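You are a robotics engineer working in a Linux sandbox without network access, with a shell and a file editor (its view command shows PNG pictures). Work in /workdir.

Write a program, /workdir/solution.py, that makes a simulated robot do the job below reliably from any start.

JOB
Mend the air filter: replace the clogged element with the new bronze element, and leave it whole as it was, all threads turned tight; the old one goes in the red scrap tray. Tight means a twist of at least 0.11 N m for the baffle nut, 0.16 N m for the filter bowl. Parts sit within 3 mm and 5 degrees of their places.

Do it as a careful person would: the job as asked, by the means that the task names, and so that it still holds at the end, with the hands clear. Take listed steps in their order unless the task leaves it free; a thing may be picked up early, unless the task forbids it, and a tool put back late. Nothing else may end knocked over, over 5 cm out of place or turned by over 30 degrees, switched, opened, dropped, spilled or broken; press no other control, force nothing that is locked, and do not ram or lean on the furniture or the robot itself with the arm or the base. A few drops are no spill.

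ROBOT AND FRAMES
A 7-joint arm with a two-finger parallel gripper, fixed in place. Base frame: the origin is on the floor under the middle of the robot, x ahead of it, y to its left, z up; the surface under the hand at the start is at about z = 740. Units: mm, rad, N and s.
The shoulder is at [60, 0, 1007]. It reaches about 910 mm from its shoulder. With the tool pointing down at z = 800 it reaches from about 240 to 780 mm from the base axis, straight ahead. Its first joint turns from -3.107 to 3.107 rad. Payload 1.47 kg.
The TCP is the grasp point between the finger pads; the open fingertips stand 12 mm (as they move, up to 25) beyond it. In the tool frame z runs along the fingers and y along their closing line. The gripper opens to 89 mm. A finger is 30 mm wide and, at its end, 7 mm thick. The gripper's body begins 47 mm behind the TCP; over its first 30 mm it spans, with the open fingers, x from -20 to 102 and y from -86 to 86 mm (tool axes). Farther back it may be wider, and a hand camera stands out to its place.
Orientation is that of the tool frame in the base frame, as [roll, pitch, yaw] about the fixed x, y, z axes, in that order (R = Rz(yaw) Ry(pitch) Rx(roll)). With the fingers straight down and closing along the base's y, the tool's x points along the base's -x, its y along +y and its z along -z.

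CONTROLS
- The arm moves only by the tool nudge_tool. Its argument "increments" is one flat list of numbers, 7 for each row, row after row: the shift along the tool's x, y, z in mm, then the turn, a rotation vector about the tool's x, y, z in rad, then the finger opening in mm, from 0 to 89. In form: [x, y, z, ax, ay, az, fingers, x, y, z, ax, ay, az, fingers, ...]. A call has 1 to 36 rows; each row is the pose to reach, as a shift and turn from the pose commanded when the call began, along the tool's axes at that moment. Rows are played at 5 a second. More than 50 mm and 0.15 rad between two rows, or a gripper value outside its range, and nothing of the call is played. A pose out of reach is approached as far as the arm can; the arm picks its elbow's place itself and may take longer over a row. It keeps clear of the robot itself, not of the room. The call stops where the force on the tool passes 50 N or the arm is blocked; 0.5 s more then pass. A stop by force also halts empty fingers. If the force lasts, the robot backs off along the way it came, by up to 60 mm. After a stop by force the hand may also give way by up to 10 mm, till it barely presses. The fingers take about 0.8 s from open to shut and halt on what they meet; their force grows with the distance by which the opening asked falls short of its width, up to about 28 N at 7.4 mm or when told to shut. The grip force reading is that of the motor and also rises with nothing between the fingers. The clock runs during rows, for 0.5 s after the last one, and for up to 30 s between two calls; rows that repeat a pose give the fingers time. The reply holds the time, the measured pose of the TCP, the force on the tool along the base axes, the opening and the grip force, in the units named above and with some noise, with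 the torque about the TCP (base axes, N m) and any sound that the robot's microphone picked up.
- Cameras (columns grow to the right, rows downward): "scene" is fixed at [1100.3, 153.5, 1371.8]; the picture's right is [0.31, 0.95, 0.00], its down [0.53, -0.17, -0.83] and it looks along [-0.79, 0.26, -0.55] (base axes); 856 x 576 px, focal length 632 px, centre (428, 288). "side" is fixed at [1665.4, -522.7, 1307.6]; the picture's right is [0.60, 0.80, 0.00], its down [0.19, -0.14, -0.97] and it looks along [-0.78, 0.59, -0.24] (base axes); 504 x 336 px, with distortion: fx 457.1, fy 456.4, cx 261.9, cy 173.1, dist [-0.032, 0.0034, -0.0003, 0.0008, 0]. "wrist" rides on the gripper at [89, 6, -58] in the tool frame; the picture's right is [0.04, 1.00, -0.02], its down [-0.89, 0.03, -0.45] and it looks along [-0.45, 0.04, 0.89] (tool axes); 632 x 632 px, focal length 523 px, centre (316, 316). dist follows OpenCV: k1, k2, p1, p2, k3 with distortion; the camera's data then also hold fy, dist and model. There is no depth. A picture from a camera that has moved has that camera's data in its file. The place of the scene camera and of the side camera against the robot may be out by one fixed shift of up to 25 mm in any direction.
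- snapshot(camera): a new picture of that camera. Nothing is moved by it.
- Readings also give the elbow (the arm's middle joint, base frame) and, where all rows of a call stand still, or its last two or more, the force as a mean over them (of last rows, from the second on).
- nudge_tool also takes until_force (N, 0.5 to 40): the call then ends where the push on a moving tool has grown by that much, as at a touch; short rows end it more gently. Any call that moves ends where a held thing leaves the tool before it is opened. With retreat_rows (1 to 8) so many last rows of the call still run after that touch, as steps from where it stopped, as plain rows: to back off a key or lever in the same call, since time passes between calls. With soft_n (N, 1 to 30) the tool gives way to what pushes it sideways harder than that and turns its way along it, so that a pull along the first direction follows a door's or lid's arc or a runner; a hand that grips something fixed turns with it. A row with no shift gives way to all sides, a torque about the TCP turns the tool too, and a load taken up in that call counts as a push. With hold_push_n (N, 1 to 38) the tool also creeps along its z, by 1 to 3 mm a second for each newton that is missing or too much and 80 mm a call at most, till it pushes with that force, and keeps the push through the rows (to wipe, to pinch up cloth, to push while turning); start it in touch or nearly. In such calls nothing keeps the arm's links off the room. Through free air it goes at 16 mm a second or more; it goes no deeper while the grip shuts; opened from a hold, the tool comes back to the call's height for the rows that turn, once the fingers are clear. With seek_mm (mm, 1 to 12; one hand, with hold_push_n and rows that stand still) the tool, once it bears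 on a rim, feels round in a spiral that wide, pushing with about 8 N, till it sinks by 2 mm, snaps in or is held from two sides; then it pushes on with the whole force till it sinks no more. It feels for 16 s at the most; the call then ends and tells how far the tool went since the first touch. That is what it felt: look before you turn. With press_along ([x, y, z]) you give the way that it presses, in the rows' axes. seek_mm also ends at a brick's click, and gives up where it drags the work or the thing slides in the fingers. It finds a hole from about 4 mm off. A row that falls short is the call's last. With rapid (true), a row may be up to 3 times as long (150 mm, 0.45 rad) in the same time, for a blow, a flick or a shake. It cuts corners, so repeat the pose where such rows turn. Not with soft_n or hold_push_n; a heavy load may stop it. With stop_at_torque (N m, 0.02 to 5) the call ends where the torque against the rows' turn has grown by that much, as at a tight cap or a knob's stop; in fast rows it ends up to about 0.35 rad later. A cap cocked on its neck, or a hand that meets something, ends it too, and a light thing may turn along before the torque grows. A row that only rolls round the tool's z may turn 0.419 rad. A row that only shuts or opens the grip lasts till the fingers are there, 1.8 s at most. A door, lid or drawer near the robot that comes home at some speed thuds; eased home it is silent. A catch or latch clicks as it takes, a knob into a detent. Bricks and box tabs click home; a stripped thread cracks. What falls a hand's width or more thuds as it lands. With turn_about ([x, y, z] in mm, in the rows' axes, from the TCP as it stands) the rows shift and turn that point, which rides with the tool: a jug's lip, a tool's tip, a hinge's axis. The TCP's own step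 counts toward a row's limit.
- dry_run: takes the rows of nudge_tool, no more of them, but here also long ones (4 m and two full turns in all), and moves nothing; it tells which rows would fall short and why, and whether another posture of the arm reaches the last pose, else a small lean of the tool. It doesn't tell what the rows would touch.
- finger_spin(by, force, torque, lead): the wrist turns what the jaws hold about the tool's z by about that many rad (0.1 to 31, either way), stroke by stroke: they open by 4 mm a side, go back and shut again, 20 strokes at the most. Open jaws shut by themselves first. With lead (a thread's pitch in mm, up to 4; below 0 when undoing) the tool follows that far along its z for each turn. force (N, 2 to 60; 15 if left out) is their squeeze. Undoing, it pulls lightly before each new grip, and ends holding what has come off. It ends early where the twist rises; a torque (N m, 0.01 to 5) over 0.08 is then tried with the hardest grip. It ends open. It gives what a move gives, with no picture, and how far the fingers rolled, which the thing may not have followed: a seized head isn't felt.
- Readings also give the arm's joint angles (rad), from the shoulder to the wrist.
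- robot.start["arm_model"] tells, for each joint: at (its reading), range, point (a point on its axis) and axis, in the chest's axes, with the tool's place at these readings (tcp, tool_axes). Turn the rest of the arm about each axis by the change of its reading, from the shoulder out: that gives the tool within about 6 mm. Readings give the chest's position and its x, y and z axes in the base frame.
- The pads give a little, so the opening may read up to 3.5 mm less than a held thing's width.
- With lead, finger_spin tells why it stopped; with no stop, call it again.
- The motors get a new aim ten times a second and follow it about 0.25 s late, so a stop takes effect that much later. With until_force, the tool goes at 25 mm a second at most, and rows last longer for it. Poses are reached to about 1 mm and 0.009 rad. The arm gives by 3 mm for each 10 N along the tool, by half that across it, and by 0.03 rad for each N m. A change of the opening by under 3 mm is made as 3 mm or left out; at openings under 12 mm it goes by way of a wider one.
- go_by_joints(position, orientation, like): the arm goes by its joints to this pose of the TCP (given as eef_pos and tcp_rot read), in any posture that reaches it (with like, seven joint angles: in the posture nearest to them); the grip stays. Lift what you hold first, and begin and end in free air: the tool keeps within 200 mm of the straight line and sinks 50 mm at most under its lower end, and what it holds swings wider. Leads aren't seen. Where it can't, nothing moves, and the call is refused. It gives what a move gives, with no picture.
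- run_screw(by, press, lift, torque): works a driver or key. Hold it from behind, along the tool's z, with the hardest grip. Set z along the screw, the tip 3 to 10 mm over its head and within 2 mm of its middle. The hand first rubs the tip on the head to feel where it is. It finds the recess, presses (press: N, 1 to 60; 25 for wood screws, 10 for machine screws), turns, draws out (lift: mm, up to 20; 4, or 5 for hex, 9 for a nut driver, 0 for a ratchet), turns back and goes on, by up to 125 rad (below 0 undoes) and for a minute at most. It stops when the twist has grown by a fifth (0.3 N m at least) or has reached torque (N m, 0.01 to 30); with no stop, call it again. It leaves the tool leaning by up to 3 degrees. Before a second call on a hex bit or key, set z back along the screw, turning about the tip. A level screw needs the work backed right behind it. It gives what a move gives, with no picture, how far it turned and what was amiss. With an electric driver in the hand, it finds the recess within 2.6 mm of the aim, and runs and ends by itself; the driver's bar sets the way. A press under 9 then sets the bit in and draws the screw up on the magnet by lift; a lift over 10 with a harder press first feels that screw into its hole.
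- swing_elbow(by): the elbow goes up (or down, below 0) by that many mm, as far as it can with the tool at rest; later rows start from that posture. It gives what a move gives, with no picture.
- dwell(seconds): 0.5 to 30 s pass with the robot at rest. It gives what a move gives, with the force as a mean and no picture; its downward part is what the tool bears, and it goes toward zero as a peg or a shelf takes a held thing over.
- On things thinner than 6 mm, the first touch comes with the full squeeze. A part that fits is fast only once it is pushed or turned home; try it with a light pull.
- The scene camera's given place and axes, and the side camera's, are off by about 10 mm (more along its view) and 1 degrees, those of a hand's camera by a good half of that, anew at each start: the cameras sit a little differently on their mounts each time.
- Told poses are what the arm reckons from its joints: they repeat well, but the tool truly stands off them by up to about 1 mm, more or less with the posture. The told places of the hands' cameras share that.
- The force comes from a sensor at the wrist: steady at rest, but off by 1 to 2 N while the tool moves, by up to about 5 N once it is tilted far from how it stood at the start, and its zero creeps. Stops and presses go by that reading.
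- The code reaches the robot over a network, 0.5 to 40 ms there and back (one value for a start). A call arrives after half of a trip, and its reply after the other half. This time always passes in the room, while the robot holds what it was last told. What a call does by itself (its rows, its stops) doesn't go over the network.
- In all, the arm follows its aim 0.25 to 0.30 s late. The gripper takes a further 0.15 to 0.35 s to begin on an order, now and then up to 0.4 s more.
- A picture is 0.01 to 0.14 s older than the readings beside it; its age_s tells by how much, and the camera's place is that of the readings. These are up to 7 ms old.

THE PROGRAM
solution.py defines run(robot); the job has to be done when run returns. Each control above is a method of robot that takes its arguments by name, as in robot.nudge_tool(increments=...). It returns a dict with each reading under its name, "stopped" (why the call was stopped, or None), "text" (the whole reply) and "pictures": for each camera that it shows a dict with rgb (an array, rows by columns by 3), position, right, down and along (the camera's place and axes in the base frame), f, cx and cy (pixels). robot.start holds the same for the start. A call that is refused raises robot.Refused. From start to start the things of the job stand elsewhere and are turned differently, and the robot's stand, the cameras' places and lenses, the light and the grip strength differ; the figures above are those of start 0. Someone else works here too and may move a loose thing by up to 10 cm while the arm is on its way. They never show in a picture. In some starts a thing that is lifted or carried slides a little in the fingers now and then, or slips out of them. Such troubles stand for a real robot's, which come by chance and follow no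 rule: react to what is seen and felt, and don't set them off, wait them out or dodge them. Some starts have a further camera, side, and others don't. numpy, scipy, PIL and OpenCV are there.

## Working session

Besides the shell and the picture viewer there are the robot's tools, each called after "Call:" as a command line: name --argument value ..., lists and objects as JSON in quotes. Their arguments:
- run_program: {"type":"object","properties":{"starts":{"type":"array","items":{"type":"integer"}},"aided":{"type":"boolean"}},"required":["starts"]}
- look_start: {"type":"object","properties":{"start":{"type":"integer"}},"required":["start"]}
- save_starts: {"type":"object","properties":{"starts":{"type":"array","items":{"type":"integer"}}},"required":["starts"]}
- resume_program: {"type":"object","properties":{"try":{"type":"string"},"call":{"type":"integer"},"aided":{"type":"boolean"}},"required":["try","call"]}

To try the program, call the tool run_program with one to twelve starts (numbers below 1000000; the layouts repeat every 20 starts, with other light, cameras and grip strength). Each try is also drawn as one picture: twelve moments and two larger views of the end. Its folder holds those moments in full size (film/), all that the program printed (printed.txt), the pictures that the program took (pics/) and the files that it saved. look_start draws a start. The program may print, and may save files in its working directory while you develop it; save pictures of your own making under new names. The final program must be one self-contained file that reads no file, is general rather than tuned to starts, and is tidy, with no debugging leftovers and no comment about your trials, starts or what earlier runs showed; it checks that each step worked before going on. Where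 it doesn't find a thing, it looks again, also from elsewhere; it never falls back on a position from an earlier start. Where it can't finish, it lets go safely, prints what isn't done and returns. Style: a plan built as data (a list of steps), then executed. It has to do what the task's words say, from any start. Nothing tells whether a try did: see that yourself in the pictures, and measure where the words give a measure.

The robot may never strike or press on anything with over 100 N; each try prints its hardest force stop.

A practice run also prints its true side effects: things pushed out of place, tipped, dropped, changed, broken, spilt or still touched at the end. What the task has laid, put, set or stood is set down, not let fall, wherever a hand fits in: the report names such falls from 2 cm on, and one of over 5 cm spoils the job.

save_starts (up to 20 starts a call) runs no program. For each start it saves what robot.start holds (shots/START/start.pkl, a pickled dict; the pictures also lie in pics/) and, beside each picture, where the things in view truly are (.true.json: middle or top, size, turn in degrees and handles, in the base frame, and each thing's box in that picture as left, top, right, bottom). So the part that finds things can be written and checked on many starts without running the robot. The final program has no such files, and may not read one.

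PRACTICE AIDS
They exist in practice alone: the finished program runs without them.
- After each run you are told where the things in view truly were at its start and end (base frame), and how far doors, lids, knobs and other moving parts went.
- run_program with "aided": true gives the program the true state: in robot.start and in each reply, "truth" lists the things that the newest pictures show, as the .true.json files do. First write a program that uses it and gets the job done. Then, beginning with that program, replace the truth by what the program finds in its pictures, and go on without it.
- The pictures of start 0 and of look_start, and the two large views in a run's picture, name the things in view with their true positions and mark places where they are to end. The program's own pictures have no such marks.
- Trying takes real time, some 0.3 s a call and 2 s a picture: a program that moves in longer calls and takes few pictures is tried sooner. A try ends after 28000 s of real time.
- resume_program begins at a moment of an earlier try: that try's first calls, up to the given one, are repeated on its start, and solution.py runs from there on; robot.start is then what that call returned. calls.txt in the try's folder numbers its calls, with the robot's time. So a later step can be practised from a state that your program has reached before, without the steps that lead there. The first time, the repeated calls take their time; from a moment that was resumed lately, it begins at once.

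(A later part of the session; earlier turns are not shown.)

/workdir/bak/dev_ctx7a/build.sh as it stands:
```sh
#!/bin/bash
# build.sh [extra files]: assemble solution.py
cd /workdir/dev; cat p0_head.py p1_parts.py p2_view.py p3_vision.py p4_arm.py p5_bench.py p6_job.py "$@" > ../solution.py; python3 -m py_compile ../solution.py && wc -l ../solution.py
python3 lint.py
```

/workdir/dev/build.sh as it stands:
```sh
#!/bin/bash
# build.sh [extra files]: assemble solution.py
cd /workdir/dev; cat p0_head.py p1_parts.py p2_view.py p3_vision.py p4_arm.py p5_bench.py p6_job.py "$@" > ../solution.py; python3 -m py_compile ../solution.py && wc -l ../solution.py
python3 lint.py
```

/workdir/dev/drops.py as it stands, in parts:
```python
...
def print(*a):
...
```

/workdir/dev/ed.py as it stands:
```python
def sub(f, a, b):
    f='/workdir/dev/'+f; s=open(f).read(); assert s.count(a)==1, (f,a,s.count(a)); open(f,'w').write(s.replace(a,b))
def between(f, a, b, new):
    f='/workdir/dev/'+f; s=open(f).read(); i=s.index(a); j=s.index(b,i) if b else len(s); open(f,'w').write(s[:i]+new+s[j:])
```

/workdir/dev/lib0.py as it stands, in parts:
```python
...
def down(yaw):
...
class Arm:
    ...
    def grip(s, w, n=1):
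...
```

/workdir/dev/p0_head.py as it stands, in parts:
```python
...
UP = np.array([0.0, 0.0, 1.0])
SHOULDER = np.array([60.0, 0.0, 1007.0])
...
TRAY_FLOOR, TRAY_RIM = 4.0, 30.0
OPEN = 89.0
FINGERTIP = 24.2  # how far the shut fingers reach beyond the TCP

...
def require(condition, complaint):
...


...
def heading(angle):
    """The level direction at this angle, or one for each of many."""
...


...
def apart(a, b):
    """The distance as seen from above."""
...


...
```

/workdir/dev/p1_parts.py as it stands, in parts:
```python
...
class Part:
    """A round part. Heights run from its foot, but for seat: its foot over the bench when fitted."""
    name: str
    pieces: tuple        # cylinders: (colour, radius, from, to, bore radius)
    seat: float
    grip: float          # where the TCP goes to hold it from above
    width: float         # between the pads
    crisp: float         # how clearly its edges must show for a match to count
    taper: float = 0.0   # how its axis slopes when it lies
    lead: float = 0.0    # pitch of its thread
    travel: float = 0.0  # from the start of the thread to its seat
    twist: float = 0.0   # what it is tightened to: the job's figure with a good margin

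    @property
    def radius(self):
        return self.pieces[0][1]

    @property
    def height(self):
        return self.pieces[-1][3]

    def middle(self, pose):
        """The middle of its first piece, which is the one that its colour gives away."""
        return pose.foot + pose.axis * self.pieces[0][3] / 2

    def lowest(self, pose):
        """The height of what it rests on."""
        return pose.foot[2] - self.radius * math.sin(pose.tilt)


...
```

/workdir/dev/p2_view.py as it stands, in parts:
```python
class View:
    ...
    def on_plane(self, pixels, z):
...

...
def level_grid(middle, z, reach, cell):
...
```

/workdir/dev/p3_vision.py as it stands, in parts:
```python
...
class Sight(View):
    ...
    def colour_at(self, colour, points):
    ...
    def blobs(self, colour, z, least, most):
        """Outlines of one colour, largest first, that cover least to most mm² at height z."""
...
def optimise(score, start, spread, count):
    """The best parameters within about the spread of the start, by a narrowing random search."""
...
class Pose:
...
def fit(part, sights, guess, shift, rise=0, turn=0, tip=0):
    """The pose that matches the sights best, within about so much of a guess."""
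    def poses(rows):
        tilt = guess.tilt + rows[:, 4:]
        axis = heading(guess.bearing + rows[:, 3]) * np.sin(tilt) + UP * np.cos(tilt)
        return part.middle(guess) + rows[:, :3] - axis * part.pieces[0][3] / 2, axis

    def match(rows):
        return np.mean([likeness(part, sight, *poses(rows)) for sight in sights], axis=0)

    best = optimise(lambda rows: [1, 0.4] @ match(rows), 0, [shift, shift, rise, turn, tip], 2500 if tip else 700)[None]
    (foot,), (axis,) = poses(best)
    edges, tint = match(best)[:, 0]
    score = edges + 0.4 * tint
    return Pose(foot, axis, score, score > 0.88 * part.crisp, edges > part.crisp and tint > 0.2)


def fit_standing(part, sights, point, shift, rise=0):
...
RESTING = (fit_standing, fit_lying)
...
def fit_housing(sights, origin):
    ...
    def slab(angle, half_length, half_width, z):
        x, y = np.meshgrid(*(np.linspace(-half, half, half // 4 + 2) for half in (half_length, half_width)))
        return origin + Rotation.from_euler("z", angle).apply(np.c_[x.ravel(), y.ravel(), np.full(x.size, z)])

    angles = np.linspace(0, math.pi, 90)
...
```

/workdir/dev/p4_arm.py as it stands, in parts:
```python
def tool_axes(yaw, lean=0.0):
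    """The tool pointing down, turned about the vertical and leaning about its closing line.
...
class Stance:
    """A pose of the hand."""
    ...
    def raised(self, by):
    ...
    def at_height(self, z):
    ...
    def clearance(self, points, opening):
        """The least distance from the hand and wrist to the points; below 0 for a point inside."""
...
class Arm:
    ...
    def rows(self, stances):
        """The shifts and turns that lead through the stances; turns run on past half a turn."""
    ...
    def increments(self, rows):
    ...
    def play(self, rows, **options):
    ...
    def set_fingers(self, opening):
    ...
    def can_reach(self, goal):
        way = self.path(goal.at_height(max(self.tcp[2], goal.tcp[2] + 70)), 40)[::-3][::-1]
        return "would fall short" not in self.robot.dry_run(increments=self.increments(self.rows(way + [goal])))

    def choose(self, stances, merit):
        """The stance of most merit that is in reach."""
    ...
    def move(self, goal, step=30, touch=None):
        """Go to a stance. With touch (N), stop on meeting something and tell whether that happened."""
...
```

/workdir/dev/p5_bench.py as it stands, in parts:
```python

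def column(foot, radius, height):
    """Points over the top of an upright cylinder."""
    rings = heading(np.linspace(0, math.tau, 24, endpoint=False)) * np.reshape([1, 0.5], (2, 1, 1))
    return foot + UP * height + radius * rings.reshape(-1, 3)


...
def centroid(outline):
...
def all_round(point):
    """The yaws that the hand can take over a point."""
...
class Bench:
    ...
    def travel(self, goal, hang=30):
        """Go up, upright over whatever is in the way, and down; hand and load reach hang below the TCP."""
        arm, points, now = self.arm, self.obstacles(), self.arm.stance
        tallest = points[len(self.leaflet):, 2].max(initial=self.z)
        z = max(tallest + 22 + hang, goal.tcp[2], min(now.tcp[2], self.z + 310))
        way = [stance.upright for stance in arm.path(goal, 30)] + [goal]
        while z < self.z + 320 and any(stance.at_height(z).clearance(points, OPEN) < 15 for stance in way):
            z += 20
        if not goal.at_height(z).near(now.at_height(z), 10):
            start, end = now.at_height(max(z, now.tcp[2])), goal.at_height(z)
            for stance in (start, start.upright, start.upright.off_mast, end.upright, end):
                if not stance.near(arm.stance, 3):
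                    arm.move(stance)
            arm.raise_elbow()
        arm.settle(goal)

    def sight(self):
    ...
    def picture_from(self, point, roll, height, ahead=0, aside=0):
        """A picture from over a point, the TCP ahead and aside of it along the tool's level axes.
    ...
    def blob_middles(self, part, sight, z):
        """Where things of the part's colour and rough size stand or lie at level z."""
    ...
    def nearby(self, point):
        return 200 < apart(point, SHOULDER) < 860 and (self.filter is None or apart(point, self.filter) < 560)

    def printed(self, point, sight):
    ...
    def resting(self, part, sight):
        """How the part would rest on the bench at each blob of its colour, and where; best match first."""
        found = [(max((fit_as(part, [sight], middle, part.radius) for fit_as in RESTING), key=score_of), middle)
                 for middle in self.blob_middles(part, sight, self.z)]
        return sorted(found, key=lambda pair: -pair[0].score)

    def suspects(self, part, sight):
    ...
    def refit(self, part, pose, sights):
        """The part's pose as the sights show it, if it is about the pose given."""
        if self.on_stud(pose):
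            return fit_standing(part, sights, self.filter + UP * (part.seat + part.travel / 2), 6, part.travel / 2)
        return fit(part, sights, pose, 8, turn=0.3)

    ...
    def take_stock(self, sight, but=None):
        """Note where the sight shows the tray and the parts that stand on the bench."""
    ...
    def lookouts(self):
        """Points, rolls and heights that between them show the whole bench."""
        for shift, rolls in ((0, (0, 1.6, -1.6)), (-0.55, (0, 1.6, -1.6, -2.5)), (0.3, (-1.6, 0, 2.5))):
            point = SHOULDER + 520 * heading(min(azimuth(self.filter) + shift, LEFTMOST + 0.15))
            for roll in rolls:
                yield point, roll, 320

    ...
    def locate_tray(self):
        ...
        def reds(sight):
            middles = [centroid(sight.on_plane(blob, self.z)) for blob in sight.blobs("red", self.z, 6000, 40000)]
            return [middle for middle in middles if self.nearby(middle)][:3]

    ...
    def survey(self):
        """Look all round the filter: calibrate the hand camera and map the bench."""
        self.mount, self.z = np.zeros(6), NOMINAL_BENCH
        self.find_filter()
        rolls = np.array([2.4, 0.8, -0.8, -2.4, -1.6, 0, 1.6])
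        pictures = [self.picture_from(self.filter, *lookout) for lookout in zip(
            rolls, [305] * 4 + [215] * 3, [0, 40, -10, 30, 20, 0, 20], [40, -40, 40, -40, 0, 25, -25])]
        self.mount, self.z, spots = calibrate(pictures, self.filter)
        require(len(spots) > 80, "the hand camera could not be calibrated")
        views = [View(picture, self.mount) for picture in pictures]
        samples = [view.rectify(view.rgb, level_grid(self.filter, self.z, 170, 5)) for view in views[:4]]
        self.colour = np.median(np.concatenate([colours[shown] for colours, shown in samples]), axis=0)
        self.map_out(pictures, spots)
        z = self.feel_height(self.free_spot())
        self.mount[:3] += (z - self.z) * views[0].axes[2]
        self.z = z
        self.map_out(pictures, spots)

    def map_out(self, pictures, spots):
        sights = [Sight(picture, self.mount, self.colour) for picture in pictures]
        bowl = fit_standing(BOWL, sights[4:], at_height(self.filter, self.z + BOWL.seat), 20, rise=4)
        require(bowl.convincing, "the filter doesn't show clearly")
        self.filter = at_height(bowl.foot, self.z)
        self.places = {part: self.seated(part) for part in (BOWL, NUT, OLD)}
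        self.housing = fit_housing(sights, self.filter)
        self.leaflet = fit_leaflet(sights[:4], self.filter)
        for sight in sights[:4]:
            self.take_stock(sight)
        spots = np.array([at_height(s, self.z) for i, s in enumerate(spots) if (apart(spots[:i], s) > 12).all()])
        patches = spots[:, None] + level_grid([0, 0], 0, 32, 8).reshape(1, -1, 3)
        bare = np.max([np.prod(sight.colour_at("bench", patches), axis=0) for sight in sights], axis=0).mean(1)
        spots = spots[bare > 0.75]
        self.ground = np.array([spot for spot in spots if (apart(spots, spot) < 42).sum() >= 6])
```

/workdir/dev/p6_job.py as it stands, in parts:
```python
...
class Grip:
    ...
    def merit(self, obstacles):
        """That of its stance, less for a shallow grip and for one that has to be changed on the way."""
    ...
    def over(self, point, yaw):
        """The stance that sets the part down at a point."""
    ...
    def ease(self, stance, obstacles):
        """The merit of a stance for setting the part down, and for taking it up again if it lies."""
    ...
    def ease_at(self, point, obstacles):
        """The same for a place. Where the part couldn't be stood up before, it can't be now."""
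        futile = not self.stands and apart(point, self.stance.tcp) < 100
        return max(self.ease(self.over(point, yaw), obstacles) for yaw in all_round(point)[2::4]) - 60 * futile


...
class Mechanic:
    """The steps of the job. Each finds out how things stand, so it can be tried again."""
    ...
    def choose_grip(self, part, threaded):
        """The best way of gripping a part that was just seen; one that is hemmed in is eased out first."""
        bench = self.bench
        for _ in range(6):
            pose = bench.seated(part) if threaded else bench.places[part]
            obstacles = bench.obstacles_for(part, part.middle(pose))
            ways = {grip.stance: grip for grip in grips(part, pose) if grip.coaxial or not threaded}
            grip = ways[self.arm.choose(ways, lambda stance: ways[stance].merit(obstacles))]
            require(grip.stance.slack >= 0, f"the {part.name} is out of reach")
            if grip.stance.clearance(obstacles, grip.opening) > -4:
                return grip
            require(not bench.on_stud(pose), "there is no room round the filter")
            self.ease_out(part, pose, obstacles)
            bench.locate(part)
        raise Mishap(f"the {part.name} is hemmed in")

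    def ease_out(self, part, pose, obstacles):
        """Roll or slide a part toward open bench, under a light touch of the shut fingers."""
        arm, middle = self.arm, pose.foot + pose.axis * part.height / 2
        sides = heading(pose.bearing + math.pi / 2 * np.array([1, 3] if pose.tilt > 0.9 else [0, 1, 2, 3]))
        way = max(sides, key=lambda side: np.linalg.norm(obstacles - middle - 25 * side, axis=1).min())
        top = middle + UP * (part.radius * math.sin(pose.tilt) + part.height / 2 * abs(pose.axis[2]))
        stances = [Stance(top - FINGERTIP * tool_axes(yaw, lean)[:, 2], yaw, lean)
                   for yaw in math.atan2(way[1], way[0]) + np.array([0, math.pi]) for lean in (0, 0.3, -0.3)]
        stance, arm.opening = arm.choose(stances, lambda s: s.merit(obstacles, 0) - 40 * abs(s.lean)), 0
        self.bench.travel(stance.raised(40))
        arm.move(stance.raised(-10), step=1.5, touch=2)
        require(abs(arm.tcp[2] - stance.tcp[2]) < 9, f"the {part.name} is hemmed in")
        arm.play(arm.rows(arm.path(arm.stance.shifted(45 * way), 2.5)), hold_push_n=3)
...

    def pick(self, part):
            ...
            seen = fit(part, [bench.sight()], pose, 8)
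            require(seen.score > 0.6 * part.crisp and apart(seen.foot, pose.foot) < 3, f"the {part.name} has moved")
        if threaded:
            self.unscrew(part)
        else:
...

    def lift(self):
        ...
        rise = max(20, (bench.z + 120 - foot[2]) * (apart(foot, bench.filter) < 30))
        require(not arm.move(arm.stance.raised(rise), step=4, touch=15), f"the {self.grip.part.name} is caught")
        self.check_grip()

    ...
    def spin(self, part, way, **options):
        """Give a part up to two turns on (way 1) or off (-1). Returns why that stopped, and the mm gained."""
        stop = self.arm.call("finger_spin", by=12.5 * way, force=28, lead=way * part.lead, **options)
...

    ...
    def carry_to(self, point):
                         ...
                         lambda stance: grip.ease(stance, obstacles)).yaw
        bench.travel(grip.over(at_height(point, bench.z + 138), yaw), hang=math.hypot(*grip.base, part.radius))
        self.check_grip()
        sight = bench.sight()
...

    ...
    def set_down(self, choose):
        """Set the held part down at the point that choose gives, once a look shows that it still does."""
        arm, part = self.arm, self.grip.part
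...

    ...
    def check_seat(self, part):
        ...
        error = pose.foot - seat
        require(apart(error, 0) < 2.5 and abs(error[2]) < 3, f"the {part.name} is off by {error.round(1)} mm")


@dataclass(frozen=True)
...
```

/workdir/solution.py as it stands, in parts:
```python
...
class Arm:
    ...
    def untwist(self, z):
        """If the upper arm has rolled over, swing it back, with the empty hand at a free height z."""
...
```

```bash
cd /workdir/dev; python3 - <<'E'
from ed import *
sub('p1_parts.py','''"""A round part. Heights run from its foot, but for seat: its foot over the bench when fitted."""''','''"""A round part. Its heights run from its foot."""''')
sub('p1_parts.py','''    seat: float
''','''    seat: float          # how high its foot is over the bench when it is fitted
''')
sub('p3_vision.py','''    best = optimise(lambda rows: [1, 0.4] @ match(rows), 0, [shift, shift, rise, turn, tip], 2500 if tip else 700)[None]
''','''    best = optimise(lambda rows: [1, 0.4] @ match(rows), 0, [shift, shift, rise, turn, tip],
                    count=2500 if tip else 700)[None]
''')
sub('p3_vision.py','''        x, y = np.meshgrid(*(np.linspace(-half, half, half // 4 + 2) for half in (half_length, half_width)))
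        return origin + Rotation.from_euler("z", angle).apply(np.c_[x.ravel(), y.ravel(), np.full(x.size, z)])
''','''        x, y = np.meshgrid(*(np.linspace(-h, h, h // 4 + 2) for h in (half_length, half_width)))
        points = np.c_[x.ravel(), y.ravel(), np.full(x.size, z)]
        return origin + Rotation.from_euler("z", angle).apply(points)
''')
sub('p4_arm.py','''        return "would fall short" not in self.robot.dry_run(increments=self.increments(self.rows(way + [goal])))
''','''        reply = self.robot.dry_run(increments=self.increments(self.rows(way + [goal])))
        return "would fall short" not in reply
''')
sub('p5_bench.py','''        """Go up, upright over whatever is in the way, and down; hand and load reach hang below the TCP."""
''','''        """Go up, upright over whatever is in the way, and down.

        The fingers and their load reach hang below the TCP.
        """
''')
sub('p5_bench.py','''any(stance.at_height(z).clearance(points, OPEN) < 15 for stance in way):''','''any(s.at_height(z).clearance(points, OPEN) < 15 for s in way):''')
sub('p5_bench.py','''        return 200 < apart(point, SHOULDER) < 860 and (self.filter is None or apart(point, self.filter) < 560)
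''','''        on_this_bench = self.filter is None or apart(point, self.filter) < 560
        return on_this_bench and 200 < apart(point, SHOULDER) < 860
''')
sub('p5_bench.py','''        """How the part would rest on the bench at each blob of its colour, and where; best match first."""
        found = [(max((fit_as(part, [sight], middle, part.radius) for fit_as in RESTING), key=score_of), middle)
                 for middle in self.blob_middles(part, sight, self.z)]
        return sorted(found, key=lambda pair: -pair[0].score)
''','''        """How and where the part would rest at each blob of its colour; best match first."""
        middles = self.blob_middles(part, sight, self.z)
        poses = [max((fit_as(part, [sight], middle, part.radius) for fit_as in RESTING), key=score_of)
                 for middle in middles]
        return sorted(zip(poses, middles), key=lambda pair: -pair[0].score)
''')
sub('p5_bench.py','''            return fit_standing(part, sights, self.filter + UP * (part.seat + part.travel / 2), 6, part.travel / 2)
''','''            halfway = self.filter + UP * (part.seat + part.travel / 2)
            return fit_standing(part, sights, halfway, 6, rise=part.travel / 2)
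''')
sub('p5_bench.py','''            middles = [centroid(sight.on_plane(blob, self.z)) for blob in sight.blobs("red", self.z, 6000, 40000)]
''','''            blobs = sight.blobs("red", self.z, 6000, 40000)
            middles = [centroid(sight.on_plane(blob, self.z)) for blob in blobs]
''')
sub('p5_bench.py','''            self.take_stock(sight)
        spots = np.array([at_height(s, self.z) for i, s in enumerate(spots) if (apart(spots[:i], s) > 12).all()])
        patches = spots[:, None] + level_grid([0, 0], 0, 32, 8).reshape(1, -1, 3)
        bare = np.max([np.prod(sight.colour_at("bench", patches), axis=0) for sight in sights], axis=0).mean(1)
        spots = spots[bare > 0.75]
''','''            self.take_stock(sight)
        spots = np.array([at_height(spot, self.z) for i, spot in enumerate(spots)
                          if (apart(spots[:i], spot) > 12).all()])
        patches = spots[:, None] + level_grid([0, 0], 0, 32, 8).reshape(1, -1, 3)
        bare = np.max([np.prod(sight.colour_at("bench", patches), axis=0) for sight in sights], axis=0)
        spots = spots[bare.mean(1) > 0.75]
''')
sub('p5_bench.py','''    def map_out(self, pictures, spots):
''','''    def map_out(self, pictures, spots):
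        """Note where the pictures show the filter, the things round it, and bare bench."""
''')
sub('p6_job.py','''        return max(self.ease(self.over(point, yaw), obstacles) for yaw in all_round(point)[2::4]) - 60 * futile
''','''        stances = [self.over(point, yaw) for yaw in all_round(point)[2::4]]
        return max(self.ease(stance, obstacles) for stance in stances) - 60 * futile
''')
sub('p6_job.py','''"""The best way of gripping a part that was just seen; one that is hemmed in is eased out first."""''','''"""The best way of gripping a part that was just seen; if hemmed in, it is eased out first."""''')
sub('p6_job.py','''        sides = heading(pose.bearing + math.pi / 2 * np.array([1, 3] if pose.tilt > 0.9 else [0, 1, 2, 3]))
''','''        quarters = np.array([1, 3] if pose.tilt > 0.9 else [0, 1, 2, 3])
        sides = heading(pose.bearing + math.pi / 2 * quarters)
''')
sub('p6_job.py','''        stances = [Stance(top - FINGERTIP * tool_axes(yaw, lean)[:, 2], yaw, lean)
                   for yaw in math.atan2(way[1], way[0]) + np.array([0, math.pi]) for lean in (0, 0.3, -0.3)]
        stance, arm.opening = arm.choose(stances, lambda s: s.merit(obstacles, 0) - 40 * abs(s.lean)), 0
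''','''        yaws = math.atan2(way[1], way[0]) + np.array([0, math.pi])
        stances = [Stance(top - FINGERTIP * tool_axes(yaw, lean)[:, 2], yaw, lean)
                   for yaw in yaws for lean in (0, 0.3, -0.3)]
        stance = arm.choose(stances, lambda s: s.merit(obstacles, 0) - 40 * abs(s.lean))
        arm.opening = 0
''')
sub('p6_job.py','''            require(seen.score > 0.6 * part.crisp and apart(seen.foot, pose.foot) < 3, f"the {part.name} has moved")
''','''            require(seen.score > 0.6 * part.crisp and apart(seen.foot, pose.foot) < 3,
                    f"the {part.name} has moved")
''')
sub('p6_job.py','''        require(not arm.move(arm.stance.raised(rise), step=4, touch=15), f"the {self.grip.part.name} is caught")
''','''        caught = arm.move(arm.stance.raised(rise), step=4, touch=15)
        require(not caught, f"the {self.grip.part.name} doesn't come free")
''')
sub('p6_job.py','''"""Give a part up to two turns on (way 1) or off (-1). Returns why that stopped, and the mm gained."""''','''"""Give a part two turns on (way 1) or off (-1). Returns why that stopped, and the mm gained."""''')
sub('p6_job.py','''        bench.travel(grip.over(at_height(point, bench.z + 138), yaw), hang=math.hypot(*grip.base, part.radius))
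''','''        hang = math.hypot(*grip.base, part.radius)
        bench.travel(grip.over(at_height(point, bench.z + 138), yaw), hang)
''')
sub('p6_job.py','''        require(apart(error, 0) < 2.5 and abs(error[2]) < 3, f"the {part.name} is off by {error.round(1)} mm")
''','''        require(apart(error, 0) < 2.5 and abs(error[2]) < 3,
                f"the {part.name} is off by {error.round(1)} mm")
''')
E
grep -n "305\|215" p[0-6]_*.py | cut -c1-150; ./build.sh; python3 lint.py 105
```

```text
p3_vision.py:199:    points = leaflet_face(origin, best, np.linspace(-215, 215, 30), np.linspace(0, 300, 21))[0]
p5_bench.py:196:            yield point, 0, 305
p5_bench.py:203:        self.arm.untwist(self.z + 305)
p5_bench.py:205:        known = [(last.foot, 0, 215), (last.foot, 0, 305)] if last else []
p5_bench.py:237:                point, height = corners.mean(0), 305
p5_bench.py:297:            rolls, [305] * 4 + [215] * 3, [0, 40, -10, 30, 20, 0, 20], [40, -40, 40, -40, 0, 25, -25])]
1323 ../solution.py
[(833, 106), (1223, 106)]
```

```bash
cd /workdir/dev; python3 - <<'E'
from ed import *
sub('p0_head.py','''OPEN = 89.0
''','''CLOSE_UP, OVERVIEW = 215, 305  # heights of the TCP over the bench for taking pictures
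OPEN = 89.0
''')
sub('p5_bench.py','yield point, 0, 305','yield point, 0, OVERVIEW')
sub('p5_bench.py','untwist(self.z + 305)','untwist(self.z + OVERVIEW)')
sub('p5_bench.py','[(last.foot, 0, 215), (last.foot, 0, 305)]','[(last.foot, 0, CLOSE_UP), (last.foot, 0, OVERVIEW)]')
sub('p5_bench.py','corners.mean(0), 305','corners.mean(0), OVERVIEW')
sub('p5_bench.py','''        rolls = np.array([2.4, 0.8, -0.8, -2.4, -1.6, 0, 1.6])
        pictures = [self.picture_from(self.filter, *lookout) for lookout in zip(
            rolls, [305] * 4 + [215] * 3, [0, 40, -10, 30, 20, 0, 20], [40, -40, 40, -40, 0, 25, -25])]
''','''        pictures = [self.picture_from(self.filter, *lookout) for lookout in SURVEY]
''')
sub('p5_bench.py','''

def column(foot''','''

SURVEY = [  # the views round the filter: roll, height, ahead, aside
    (2.4, OVERVIEW, 0, 40), (0.8, OVERVIEW, 40, -40), (-0.8, OVERVIEW, -10, 40), (-2.4, OVERVIEW, 30, -40),
    (-1.6, CLOSE_UP, 20, 0), (0, CLOSE_UP, 0, 25), (1.6, CLOSE_UP, 20, -25)]


def column(foot''')
sub('p5_bench.py','''(2.4, OVERVIEW, 0, 40), (0.8, OVERVIEW, 40, -40), (-0.8, OVERVIEW, -10, 40), (-2.4, OVERVIEW, 30, -40),
''','''(2.4, OVERVIEW, 0, 40), (0.8, OVERVIEW, 40, -40),
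    (-0.8, OVERVIEW, -10, 40), (-2.4, OVERVIEW, 30, -40),
''')
sub('p5_bench.py','''        for shift, rolls in ((0, (0, 1.6, -1.6)), (-0.55, (0, 1.6, -1.6, -2.5)), (0.3, (-1.6, 0, 2.5))):
''','''        for shift, *rolls in ((0, 0, 1.6, -1.6), (-0.55, 0, 1.6, -1.6, -2.5), (0.3, -1.6, 0, 2.5)):
''')
sub('p5_bench.py','''        for shift, *rolls in ((0, 0, 1.6, -1.6), (-0.55, 0, 1.6, -1.6, -2.5), (0.3, -1.6, 0, 2.5)):
''','''        rolls_by_azimuth = {0: (0, 1.6, -1.6), -0.55: (0, 1.6, -1.6, -2.5), 0.3: (-1.6, 0, 2.5)}
        for shift, rolls in rolls_by_azimuth.items():
''')
sub('p6_job.py','''"""Set the held part down at the point that choose gives, once a look shows that it still does."""''','''"""Set the held part down where choose says, asking it again after a look from there."""''')
E
./build.sh; python3 lint.py 105; grep -n -i "start \|trial\|debug\|truth\|run [0-9]" ../solution.py; mkdir -p ../bak/dev_ctx7b; cp *.py *.sh ../bak/dev_ctx7b/; cp ../solution.py ../bak/solution_ctx7b.py
```

```text
1329 ../solution.py
[(841, 106)]
74:    travel: float = 0.0  # from the start of the thread to its seat
317:    tries = start + spread * random.uniform(-1, 1, (3 * count, len(spread)))
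1252:        """Lower the held part over the stud until it rests on its seat or on the start of its thread."""
```

Call:
run_program --starts '[500,501,502,503,504,505,506,507,508,509,510,511]'

```text
start 500: the program ran to its end; ended at 854 s after 321 calls; force stops 0; side effects: none; picture: runs/043_start500/film.png
truly, at the start (base frame, mm): bronze element middle [691.0, 326.0, 761.0], turned -160.0 degrees; baffle nut middle [323.0, 412.0, 848.0], turned -100.0 degrees; filter bowl middle [323.0, 412.0, 843.0], turned -110.0 degrees; clogged element middle [323.0, 412.0, 819.0], turned -11.0 degrees; red scrap tray top [520.0, 391.0, 744.0], turned 157.0 degrees; scrap tray middle [520.0, 391.0, 755.0], turned 157.0 degrees
truly, at the end (base frame, mm): bronze element middle [323.0, 412.0, 819.0], turned -129.0 degrees; baffle nut middle [323.0, 412.0, 847.0], turned 147.0 degrees; filter bowl middle [323.0, 412.0, 841.0], turned 161.0 degrees; clogged element middle [520.0, 389.0, 765.0], turned -29.0 degrees; red scrap tray top [520.0, 391.0, 744.0], turned 157.0 degrees; scrap tray middle [520.0, 391.0, 755.0], turned 157.0 degrees; filter leaflet middle [491.0, 687.0, 873.0], turned 1.0 degrees
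The filter is mended.

start 501: the program ran to its end; ended at 840 s after 279 calls; force stops 0; side effects: none; picture: runs/043_start501/film.png
truly, at the start (base frame, mm): bronze element middle [260.0, 496.0, 766.0], turned 6.0 degrees; baffle nut middle [109.0, 443.0, 855.0], turned -107.0 degrees; filter bowl middle [109.0, 443.0, 847.0], turned -3.0 degrees; clogged element middle [109.0, 443.0, 824.0], turned -3.0 degrees; red scrap tray top [313.0, 372.0, 749.0], turned -91.0 degrees
truly, at the end (base frame, mm): bronze element middle [108.0, 444.0, 824.0], turned 0.0 degrees; baffle nut middle [109.0, 443.0, 852.0], turned 35.0 degrees; filter bowl middle [109.0, 443.0, 847.0], turned 84.0 degrees; clogged element middle [313.0, 372.0, 770.0], turned -42.0 degrees; red scrap tray top [313.0, 372.0, 749.0], turned -91.0 degrees; scrap tray middle [313.0, 372.0, 760.0], turned -91.0 degrees; filter leaflet middle [344.0, 734.0, 878.0], turned -14.0 degrees
The filter is mended.

start 502: the program ran to its end; ended at 898 s after 296 calls; force stops 0; side effects: none; picture: runs/043_start502/film.png
truly, at the start (base frame, mm): bronze element middle [550.0, 323.0, 760.0], turned -51.0 degrees; baffle nut middle [252.0, 475.0, 846.0], turned -10.0 degrees; filter bowl middle [252.0, 475.0, 841.0], turned 75.0 degrees; clogged element middle [252.0, 475.0, 818.0], turned -10.0 degrees; red scrap tray top [420.0, 438.0, 743.0], turned -135.0 degrees
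truly, at the end (base frame, mm): bronze element middle [252.0, 476.0, 818.0], turned -10.0 degrees; baffle nut middle [252.0, 475.0, 846.0], turned 66.0 degrees; filter bowl middle [252.0, 475.0, 841.0], turned -19.0 degrees; clogged element middle [420.0, 436.0, 764.0], turned -27.0 degrees; red scrap tray top [420.0, 438.0, 743.0], turned -135.0 degrees; scrap tray middle [420.0, 438.0, 754.0], turned -135.0 degrees; filter leaflet middle [329.0, 756.0, 872.0], turned -22.0 degrees
The filter is mended.

start 503: the program ran to its end; ended at 875 s after 305 calls; force stops 0; side effects: none; picture: runs/043_start503/film.png
truly, at the start (base frame, mm): bronze element middle [23.0, 556.0, 765.0], turned 82.0 degrees; baffle nut middle [-11.0, 471.0, 851.0], turned 15.0 degrees; filter bowl middle [-11.0, 471.0, 846.0], turned -80.0 degrees; clogged element middle [-11.0, 471.0, 823.0], turned 15.0 degrees; red scrap tray top [225.0, 494.0, 748.0], turned 96.0 degrees; scrap tray middle [225.0, 494.0, 759.0], turned 96.0 degrees
truly, at the end (base frame, mm): bronze element middle [-11.0, 471.0, 823.0], turned 109.0 degrees; baffle nut middle [-11.0, 471.0, 851.0], turned -135.0 degrees; filter bowl middle [-11.0, 471.0, 845.0], turned 169.0 degrees; clogged element middle [226.0, 493.0, 769.0], turned -17.0 degrees; red scrap tray top [225.0, 494.0, 748.0], turned 96.0 degrees; scrap tray middle [225.0, 494.0, 759.0], turned 96.0 degrees; filter leaflet middle [-69.0, 734.0, 876.0], turned 25.0 degrees
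Trying to unscrew the baffle nut and lay it aside: the arm stopped: stopped in row 23: the held thing left the tool; the commanded pose is now the measured one.
The filter is mended.

start 504: the program ran to its end; ended at 849 s after 284 calls; force stops 0; side effects: none; picture: runs/043_start504/film.png
truly, at the start (base frame, mm): bronze element middle [532.0, 439.0, 769.0], turned -64.0 degrees; baffle nut middle [145.0, 515.0, 856.0], turned -174.0 degrees; filter bowl middle [145.0, 515.0, 849.0], turned 52.0 degrees; clogged element middle [145.0, 515.0, 827.0], turned 8.0 degrees; red scrap tray top [356.0, 612.0, 752.0], turned -142.0 degrees
truly, at the end (base frame, mm): bronze element middle [146.0, 516.0, 827.0], turned -27.0 degrees; baffle nut middle [145.0, 515.0, 855.0], turned -102.0 degrees; filter bowl middle [145.0, 515.0, 849.0], turned -42.0 degrees; clogged element middle [357.0, 611.0, 773.0], turned 25.0 degrees; red scrap tray top [356.0, 612.0, 752.0], turned -142.0 degrees; scrap tray middle [356.0, 612.0, 763.0], turned -142.0 degrees; filter leaflet middle [162.0, 842.0, 881.0], turned 9.0 degrees
The filter is mended.

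start 505: the program ran to its end; ended at 956 s after 314 calls; force stops 0; side effects: none; picture: runs/043_start505/film.png
truly, at the start (base frame, mm): bronze element middle [408.0, -256.0, 751.0], turned -7.0 degrees; baffle nut middle [461.0, -35.0, 837.0], turned -76.0 degrees; filter bowl middle [461.0, -35.0, 831.0], turned -76.0 degrees; clogged element middle [461.0, -35.0, 809.0], turned -76.0 degrees; red scrap tray top [591.0, -314.0, 734.0], turned 119.0 degrees; scrap tray middle [591.0, -314.0, 745.0], turned 119.0 degrees
truly, at the end (base frame, mm): bronze element middle [462.0, -35.0, 809.0], turned 25.0 degrees; baffle nut middle [461.0, -35.0, 837.0], turned -9.0 degrees; filter bowl middle [461.0, -35.0, 831.0], turned -14.0 degrees; clogged element middle [590.0, -313.0, 755.0], turned -86.0 degrees; red scrap tray top [591.0, -314.0, 734.0], turned 119.0 degrees; scrap tray middle [591.0, -314.0, 745.0], turned 119.0 degrees; yellow hose plug middle [751.0, -604.0, 738.0], turned 22.0 degrees; filter leaflet middle [761.0, 21.0, 863.0], turned -67.0 degrees; blue hose plug middle [681.0, -654.0, 738.0], turned 40.0 degrees; green hose plug middle [819.0, -656.0, 738.0], turned 57.0 degrees
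Trying to screw the filter bowl on tight: the arm stopped: stopped in row 5: the held thing left the tool; the commanded pose is now the measured one.
Trying to screw the filter bowl on tight: the filter bowl isn't where it was.
The filter is mended.

start 506: the program ran to its end; ended at 888 s after 301 calls; force stops 0; side effects: none; picture: runs/043_start506/film.png
truly, at the start (base frame, mm): bronze element middle [314.0, 486.0, 768.0], turned -156.0 degrees; baffle nut middle [212.0, 471.0, 854.0], turned -7.0 degrees; filter bowl middle [212.0, 471.0, 849.0], turned 87.0 degrees; clogged element middle [212.0, 471.0, 826.0], turned -7.0 degrees; red scrap tray top [484.0, 438.0, 751.0], turned 53.0 degrees
truly, at the end (base frame, mm): bronze element middle [212.0, 471.0, 826.0], turned -89.0 degrees; baffle nut middle [212.0, 471.0, 854.0], turned 70.0 degrees; filter bowl middle [212.0, 471.0, 848.0], turned -7.0 degrees; clogged element middle [484.0, 437.0, 772.0], turned -22.0 degrees; red scrap tray top [484.0, 438.0, 751.0], turned 53.0 degrees; scrap tray middle [484.0, 438.0, 762.0], turned 53.0 degrees; filter leaflet middle [254.0, 721.0, 880.0], turned 5.0 degrees; yellow hose plug middle [883.0, 567.0, 755.0], turned 100.0 degrees
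The filter is mended.

start 507: the program ran to its end; ended at 848 s after 318 calls; force stops 0; side effects: none; picture: runs/043_start507/film.png
truly, at the start (base frame, mm): bronze element middle [189.0, 540.0, 767.0], turned 128.0 degrees; baffle nut middle [143.0, 466.0, 855.0], turned -37.0 degrees; filter bowl middle [143.0, 466.0, 848.0], turned 114.0 degrees; clogged element middle [143.0, 466.0, 825.0], turned 1.0 degrees; red scrap tray top [421.0, 537.0, 750.0], turned 46.0 degrees; filter leaflet middle [217.0, 774.0, 879.0], turned 4.0 degrees; scrap tray middle [421.0, 537.0, 761.0], turned 46.0 degrees
truly, at the end (base frame, mm): bronze element middle [143.0, 466.0, 825.0], turned 134.0 degrees; baffle nut middle [143.0, 466.0, 853.0], turned -138.0 degrees; filter bowl middle [143.0, 466.0, 848.0], turned 30.0 degrees; clogged element middle [420.0, 537.0, 771.0], turned -23.0 degrees; red scrap tray top [421.0, 537.0, 750.0], turned 46.0 degrees; scrap tray middle [421.0, 537.0, 761.0], turned 46.0 degrees; filter leaflet middle [217.0, 774.0, 879.0], turned 4.0 degrees; blue hose plug middle [795.0, 552.0, 754.0], turned 49.0 degrees; yellow hose plug middle [809.0, 614.0, 754.0], turned 56.0 degrees
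Trying to seat the bronze element: the arm stopped: stopped in row 4: the held thing left the tool; the commanded pose is now the measured one.
The filter is mended.

start 508: the program ran to its end; ended at 800 s after 261 calls; force stops 0; side effects: none; picture: runs/043_start508/film.png
truly, at the start (base frame, mm): bronze element middle [426.0, -129.0, 763.0], turned 30.0 degrees; baffle nut middle [436.0, 28.0, 850.0], turned 71.0 degrees; filter bowl middle [436.0, 28.0, 845.0], turned -151.0 degrees; clogged element middle [436.0, 28.0, 821.0], turned -77.0 degrees; red scrap tray top [393.0, -308.0, 746.0], turned -67.0 degrees
truly, at the end (base frame, mm): bronze element middle [437.0, 29.0, 821.0], turned -174.0 degrees; baffle nut middle [436.0, 28.0, 849.0], turned -147.0 degrees; filter bowl middle [436.0, 28.0, 843.0], turned -60.0 degrees; clogged element middle [392.0, -308.0, 767.0], turned -98.0 degrees; red scrap tray top [393.0, -308.0, 746.0], turned -67.0 degrees; scrap tray middle [393.0, -308.0, 757.0], turned -67.0 degrees; blue hose plug middle [659.0, -552.0, 750.0], turned 19.0 degrees
Trying to unscrew the baffle nut and lay it aside: the arm stopped: stopped in row 19: the held thing left the tool; the commanded pose is now the measured one.
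The filter is mended.

start 509: the program ran to its end; ended at 828 s after 303 calls; force stops 0; side effects: none; picture: runs/043_start509/film.png
truly, at the start (base frame, mm): bronze element middle [285.0, 307.0, 765.0], turned 116.0 degrees; baffle nut middle [263.0, 437.0, 853.0], turned -144.0 degrees; filter bowl middle [263.0, 437.0, 847.0], turned -137.0 degrees; clogged element middle [263.0, 437.0, 823.0], turned -13.0 degrees; red scrap tray top [437.0, 294.0, 748.0], turned -93.0 degrees; scrap tray middle [437.0, 294.0, 759.0], turned -93.0 degrees
truly, at the end (base frame, mm): bronze element middle [264.0, 438.0, 823.0], turned -141.0 degrees; baffle nut middle [263.0, 437.0, 851.0], turned -76.0 degrees; filter bowl middle [263.0, 437.0, 845.0], turned 130.0 degrees; clogged element middle [436.0, 294.0, 769.0], turned -40.0 degrees; red scrap tray top [437.0, 294.0, 748.0], turned -93.0 degrees; scrap tray middle [437.0, 294.0, 759.0], turned -93.0 degrees; filter leaflet middle [418.0, 657.0, 877.0], turned -15.0 degrees
The filter is mended.

start 510: the program ran to its end; ended at 917 s after 298 calls; force stops 0; side effects: none; picture: runs/043_start510/film.png
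truly, at the start (base frame, mm): bronze element middle [667.0, 9.0, 763.0], turned -137.0 degrees; baffle nut middle [476.0, 257.0, 849.0], turned -36.0 degrees; filter bowl middle [476.0, 257.0, 845.0], turned -102.0 degrees; clogged element middle [476.0, 257.0, 821.0], turned -36.0 degrees; red scrap tray top [641.0, 149.0, 746.0], turned 25.0 degrees
truly, at the end (base frame, mm): bronze element middle [476.0, 256.0, 821.0], turned -73.0 degrees; baffle nut middle [476.0, 257.0, 849.0], turned 31.0 degrees; filter bowl middle [476.0, 257.0, 844.0], turned 43.0 degrees; clogged element middle [641.0, 148.0, 767.0], turned -43.0 degrees; red scrap tray top [641.0, 149.0, 746.0], turned 25.0 degrees; scrap tray middle [641.0, 149.0, 757.0], turned 25.0 degrees; filter leaflet middle [780.0, 381.0, 875.0], turned -27.0 degrees
The filter is mended.

start 511: the program ran to its end; ended at 816 s after 301 calls; force stops 0; side effects: none; picture: runs/043_start511/film.png
truly, at the start (base frame, mm): bronze element middle [654.0, 233.0, 762.0], turned 105.0 degrees; baffle nut middle [296.0, 420.0, 850.0], turned 158.0 degrees; filter bowl middle [296.0, 420.0, 844.0], turned -119.0 degrees; clogged element middle [296.0, 420.0, 820.0], turned -6.0 degrees; red scrap tray top [551.0, 482.0, 745.0], turned 170.0 degrees
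truly, at the end (base frame, mm): bronze element middle [295.0, 421.0, 820.0], turned 144.0 degrees; baffle nut middle [296.0, 420.0, 848.0], turned -125.0 degrees; filter bowl middle [296.0, 420.0, 842.0], turned -28.0 degrees; clogged element middle [551.0, 482.0, 766.0], turned -11.0 degrees; red scrap tray top [551.0, 482.0, 745.0], turned 170.0 degrees; scrap tray middle [551.0, 482.0, 756.0], turned 170.0 degrees; filter leaflet middle [445.0, 712.0, 874.0], turned 5.0 degrees; blue hose plug middle [916.0, 432.0, 749.0], turned 43.0 degrees
The filter is mended.
```

View /workdir/runs/043_start505/film.png

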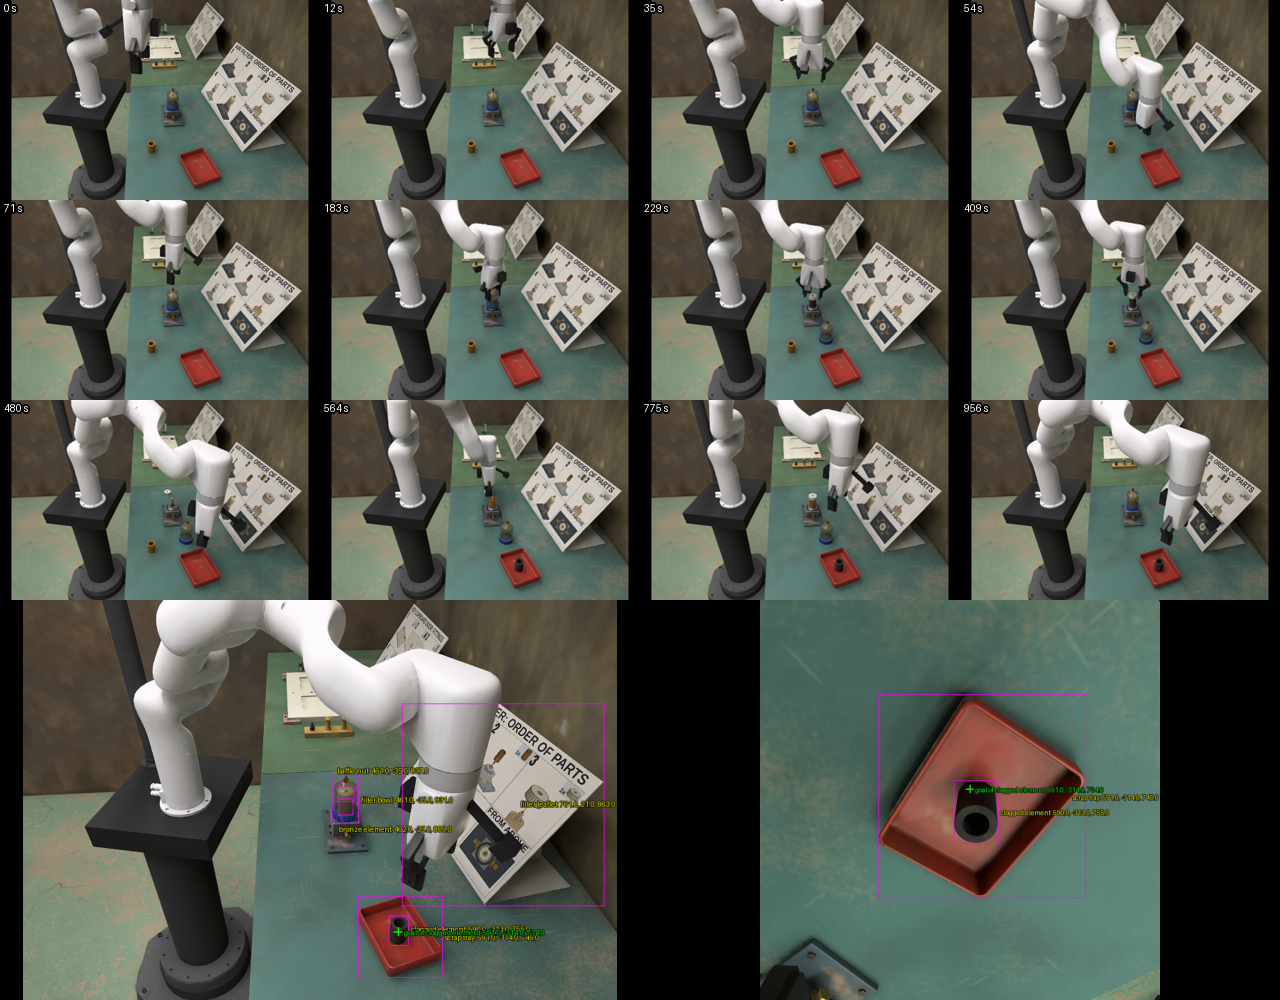

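```bash
cd /workdir; ls runs/043_start505; grep -n "finger_spin" runs/043_start509/calls.txt | cut -c1-200; tail -5 runs/043_start509/calls.txt | cut -c1-200
```

```text
calls.txt
film
film.png
pics
printed.txt
solution.py
56:56 132.0 s finger_spin
61:61 150.4 s finger_spin
100:100 264.8 s finger_spin
103:103 325.2 s finger_spin
106:106 341.7 s finger_spin
234:234 563.3 s finger_spin
238:238 613.0 s finger_spin
242:242 664.5 s finger_spin
245:245 684.2 s finger_spin
283:283 785.9 s finger_spin
285:285 806.5 s finger_spin
299 824.9 s snapshot
300 825.9 s nudge_tool
301 826.8 s nudge_tool
302 827.8 s nudge_tool
303 827.8 s snapshot
```

```bash
cd /workdir; cat > solution.py <<'E'
import numpy as np
def angle(robot, name):
    t = robot.snapshot(camera="wrist")["truth"]
    for th in (t["things"] if isinstance(t, dict) else t):
        if th["name"] == name: return {k: th[k] for k in th if k in ("turn", "turned", "yaw", "centre", "tilt", "turn_deg")}
def run(robot):
    print(robot.start["stopped"], robot.start["wrist_torque"])
    r = robot.nudge_tool(increments=[0,0,0,0,0,0,0])
    name = "baffle nut" if r["grip_width"] < 42 else "filter bowl"
    print(name, r["wrist_torque"][2], angle(robot, name))
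    for i in range(14):
        r = robot.nudge_tool(increments=[0,0,0,0,0,0.012,0]*3)
        print(round(r["tcp_rot"][2], 3), r["wrist_torque"][2], angle(robot, name))
        if abs(r["wrist_torque"][2]) > 0.33: break
E
```

```text
(no output)
```

Call:
resume_program --try "043_start509" --call 245 --aided true

```text
start 509: the program ran to its end; ended at 688 s after 6 calls; force stops 0; side effects: af baffle is still touched; picture: runs/044_start509/film.png
truly, at the start (base frame, mm): bronze element middle [285.0, 307.0, 765.0], turned 116.0 degrees; baffle nut middle [263.0, 437.0, 853.0], turned -144.0 degrees; filter bowl middle [263.0, 437.0, 847.0], turned -137.0 degrees; clogged element middle [263.0, 437.0, 823.0], turned -13.0 degrees; red scrap tray top [437.0, 294.0, 748.0], turned -93.0 degrees; scrap tray middle [437.0, 294.0, 759.0], turned -93.0 degrees
truly, at the end (base frame, mm): bronze element middle [264.0, 438.0, 823.0], turned -141.0 degrees; baffle nut middle [263.0, 437.0, 851.0], turned -77.0 degrees; filter bowl middle [100.0, 429.0, 797.0], turned -34.0 degrees; clogged element middle [436.0, 294.0, 769.0], turned -40.0 degrees; red scrap tray top [437.0, 294.0, 748.0], turned -93.0 degrees; scrap tray middle [437.0, 294.0, 759.0], turned -93.0 degrees; filter leaflet middle [418.0, 657.0, 877.0], turned -15.0 degrees
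the twist at the wrist rose to the torque asked for [-0.02, 0.11, -0.02]
baffle nut 0.05 {'centre': [263.0, 437.0, 851.0], 'yaw': -76.0, 'tilt': 0}
2.52 0.23 {'centre': [263.0, 437.0, 851.0], 'yaw': -76.0, 'tilt': 0}
2.506 0.41 {'centre': [263.0, 437.0, 851.0], 'yaw': -77.0, 'tilt': 0}
```

Call:
resume_program --try "043_start509" --call 285 --aided true

```text
start 509: the program ran to its end; ended at 819 s after 20 calls; force stops 0; side effects: af bowl is still touched; picture: runs/045_start509/film.png
truly, at the start (base frame, mm): bronze element middle [285.0, 307.0, 765.0], turned 116.0 degrees; baffle nut middle [263.0, 437.0, 853.0], turned -144.0 degrees; filter bowl middle [263.0, 437.0, 847.0], turned -137.0 degrees; clogged element middle [263.0, 437.0, 823.0], turned -13.0 degrees; red scrap tray top [437.0, 294.0, 748.0], turned -93.0 degrees; scrap tray middle [437.0, 294.0, 759.0], turned -93.0 degrees
truly, at the end (base frame, mm): bronze element middle [264.0, 438.0, 823.0], turned -141.0 degrees; baffle nut middle [263.0, 437.0, 851.0], turned -76.0 degrees; filter bowl middle [263.0, 437.0, 845.0], turned 125.0 degrees; clogged element middle [436.0, 294.0, 769.0], turned -40.0 degrees; red scrap tray top [437.0, 294.0, 748.0], turned -93.0 degrees; scrap tray middle [437.0, 294.0, 759.0], turned -93.0 degrees; filter leaflet middle [418.0, 657.0, 877.0], turned -15.0 degrees
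the twist at the wrist rose to the torque asked for [0.0, 0.1, 0.0]
filter bowl -0.01 {'centre': [263.0, 437.0, 845.0], 'yaw': 130.0, 'tilt': 0}
0.455 0.25 {'centre': [263.0, 437.0, 845.0], 'yaw': 130.0, 'tilt': 0}
0.438 0.28 {'centre': [263.0, 437.0, 845.0], 'yaw': 129.0, 'tilt': 0}
0.429 0.29 {'centre': [263.0, 437.0, 845.0], 'yaw': 129.0, 'tilt': 0}
0.417 0.27 {'centre': [263.0, 437.0, 845.0], 'yaw': 128.0, 'tilt': 0}
0.403 0.28 {'centre': [263.0, 437.0, 845.0], 'yaw': 127.0, 'tilt': 0}
0.391 0.28 {'centre': [263.0, 437.0, 845.0], 'yaw': 127.0, 'tilt': 0}
0.379 0.27 {'centre': [263.0, 437.0, 845.0], 'yaw': 126.0, 'tilt': 0}
0.37 0.28 {'centre': [263.0, 437.0, 845.0], 'yaw': 125.0, 'tilt': 0}
0.368 0.86 {'centre': [263.0, 437.0, 845.0], 'yaw': 125.0, 'tilt': 0}
```

```bash
cd /workdir; cp bak/solution_ctx7b.py solution.py; wc -l solution.py
```

```text
1329 solution.py
```

```bash
cd /workdir/dev; cat > twist.py <<'E'


_tight = Mechanic.tighten
def _mtight(self, part):
    _tight(self, part); arm = self.arm; z = arm.reply['wrist_torque'][2]
    arm.set_fingers(0); t = []
    for i in range(4):
        arm.play([[0, 0, 0, 0, 0, 0.012]] * 3); t.append(round(arm.reply['wrist_torque'][2] - z, 2))
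        if t[-1] > 0.2: break
    print('twist', part.name, t)
Mechanic.tighten = _mtight
E
./build.sh debug.py twist.py
```

```text
1409 ../solution.py
```

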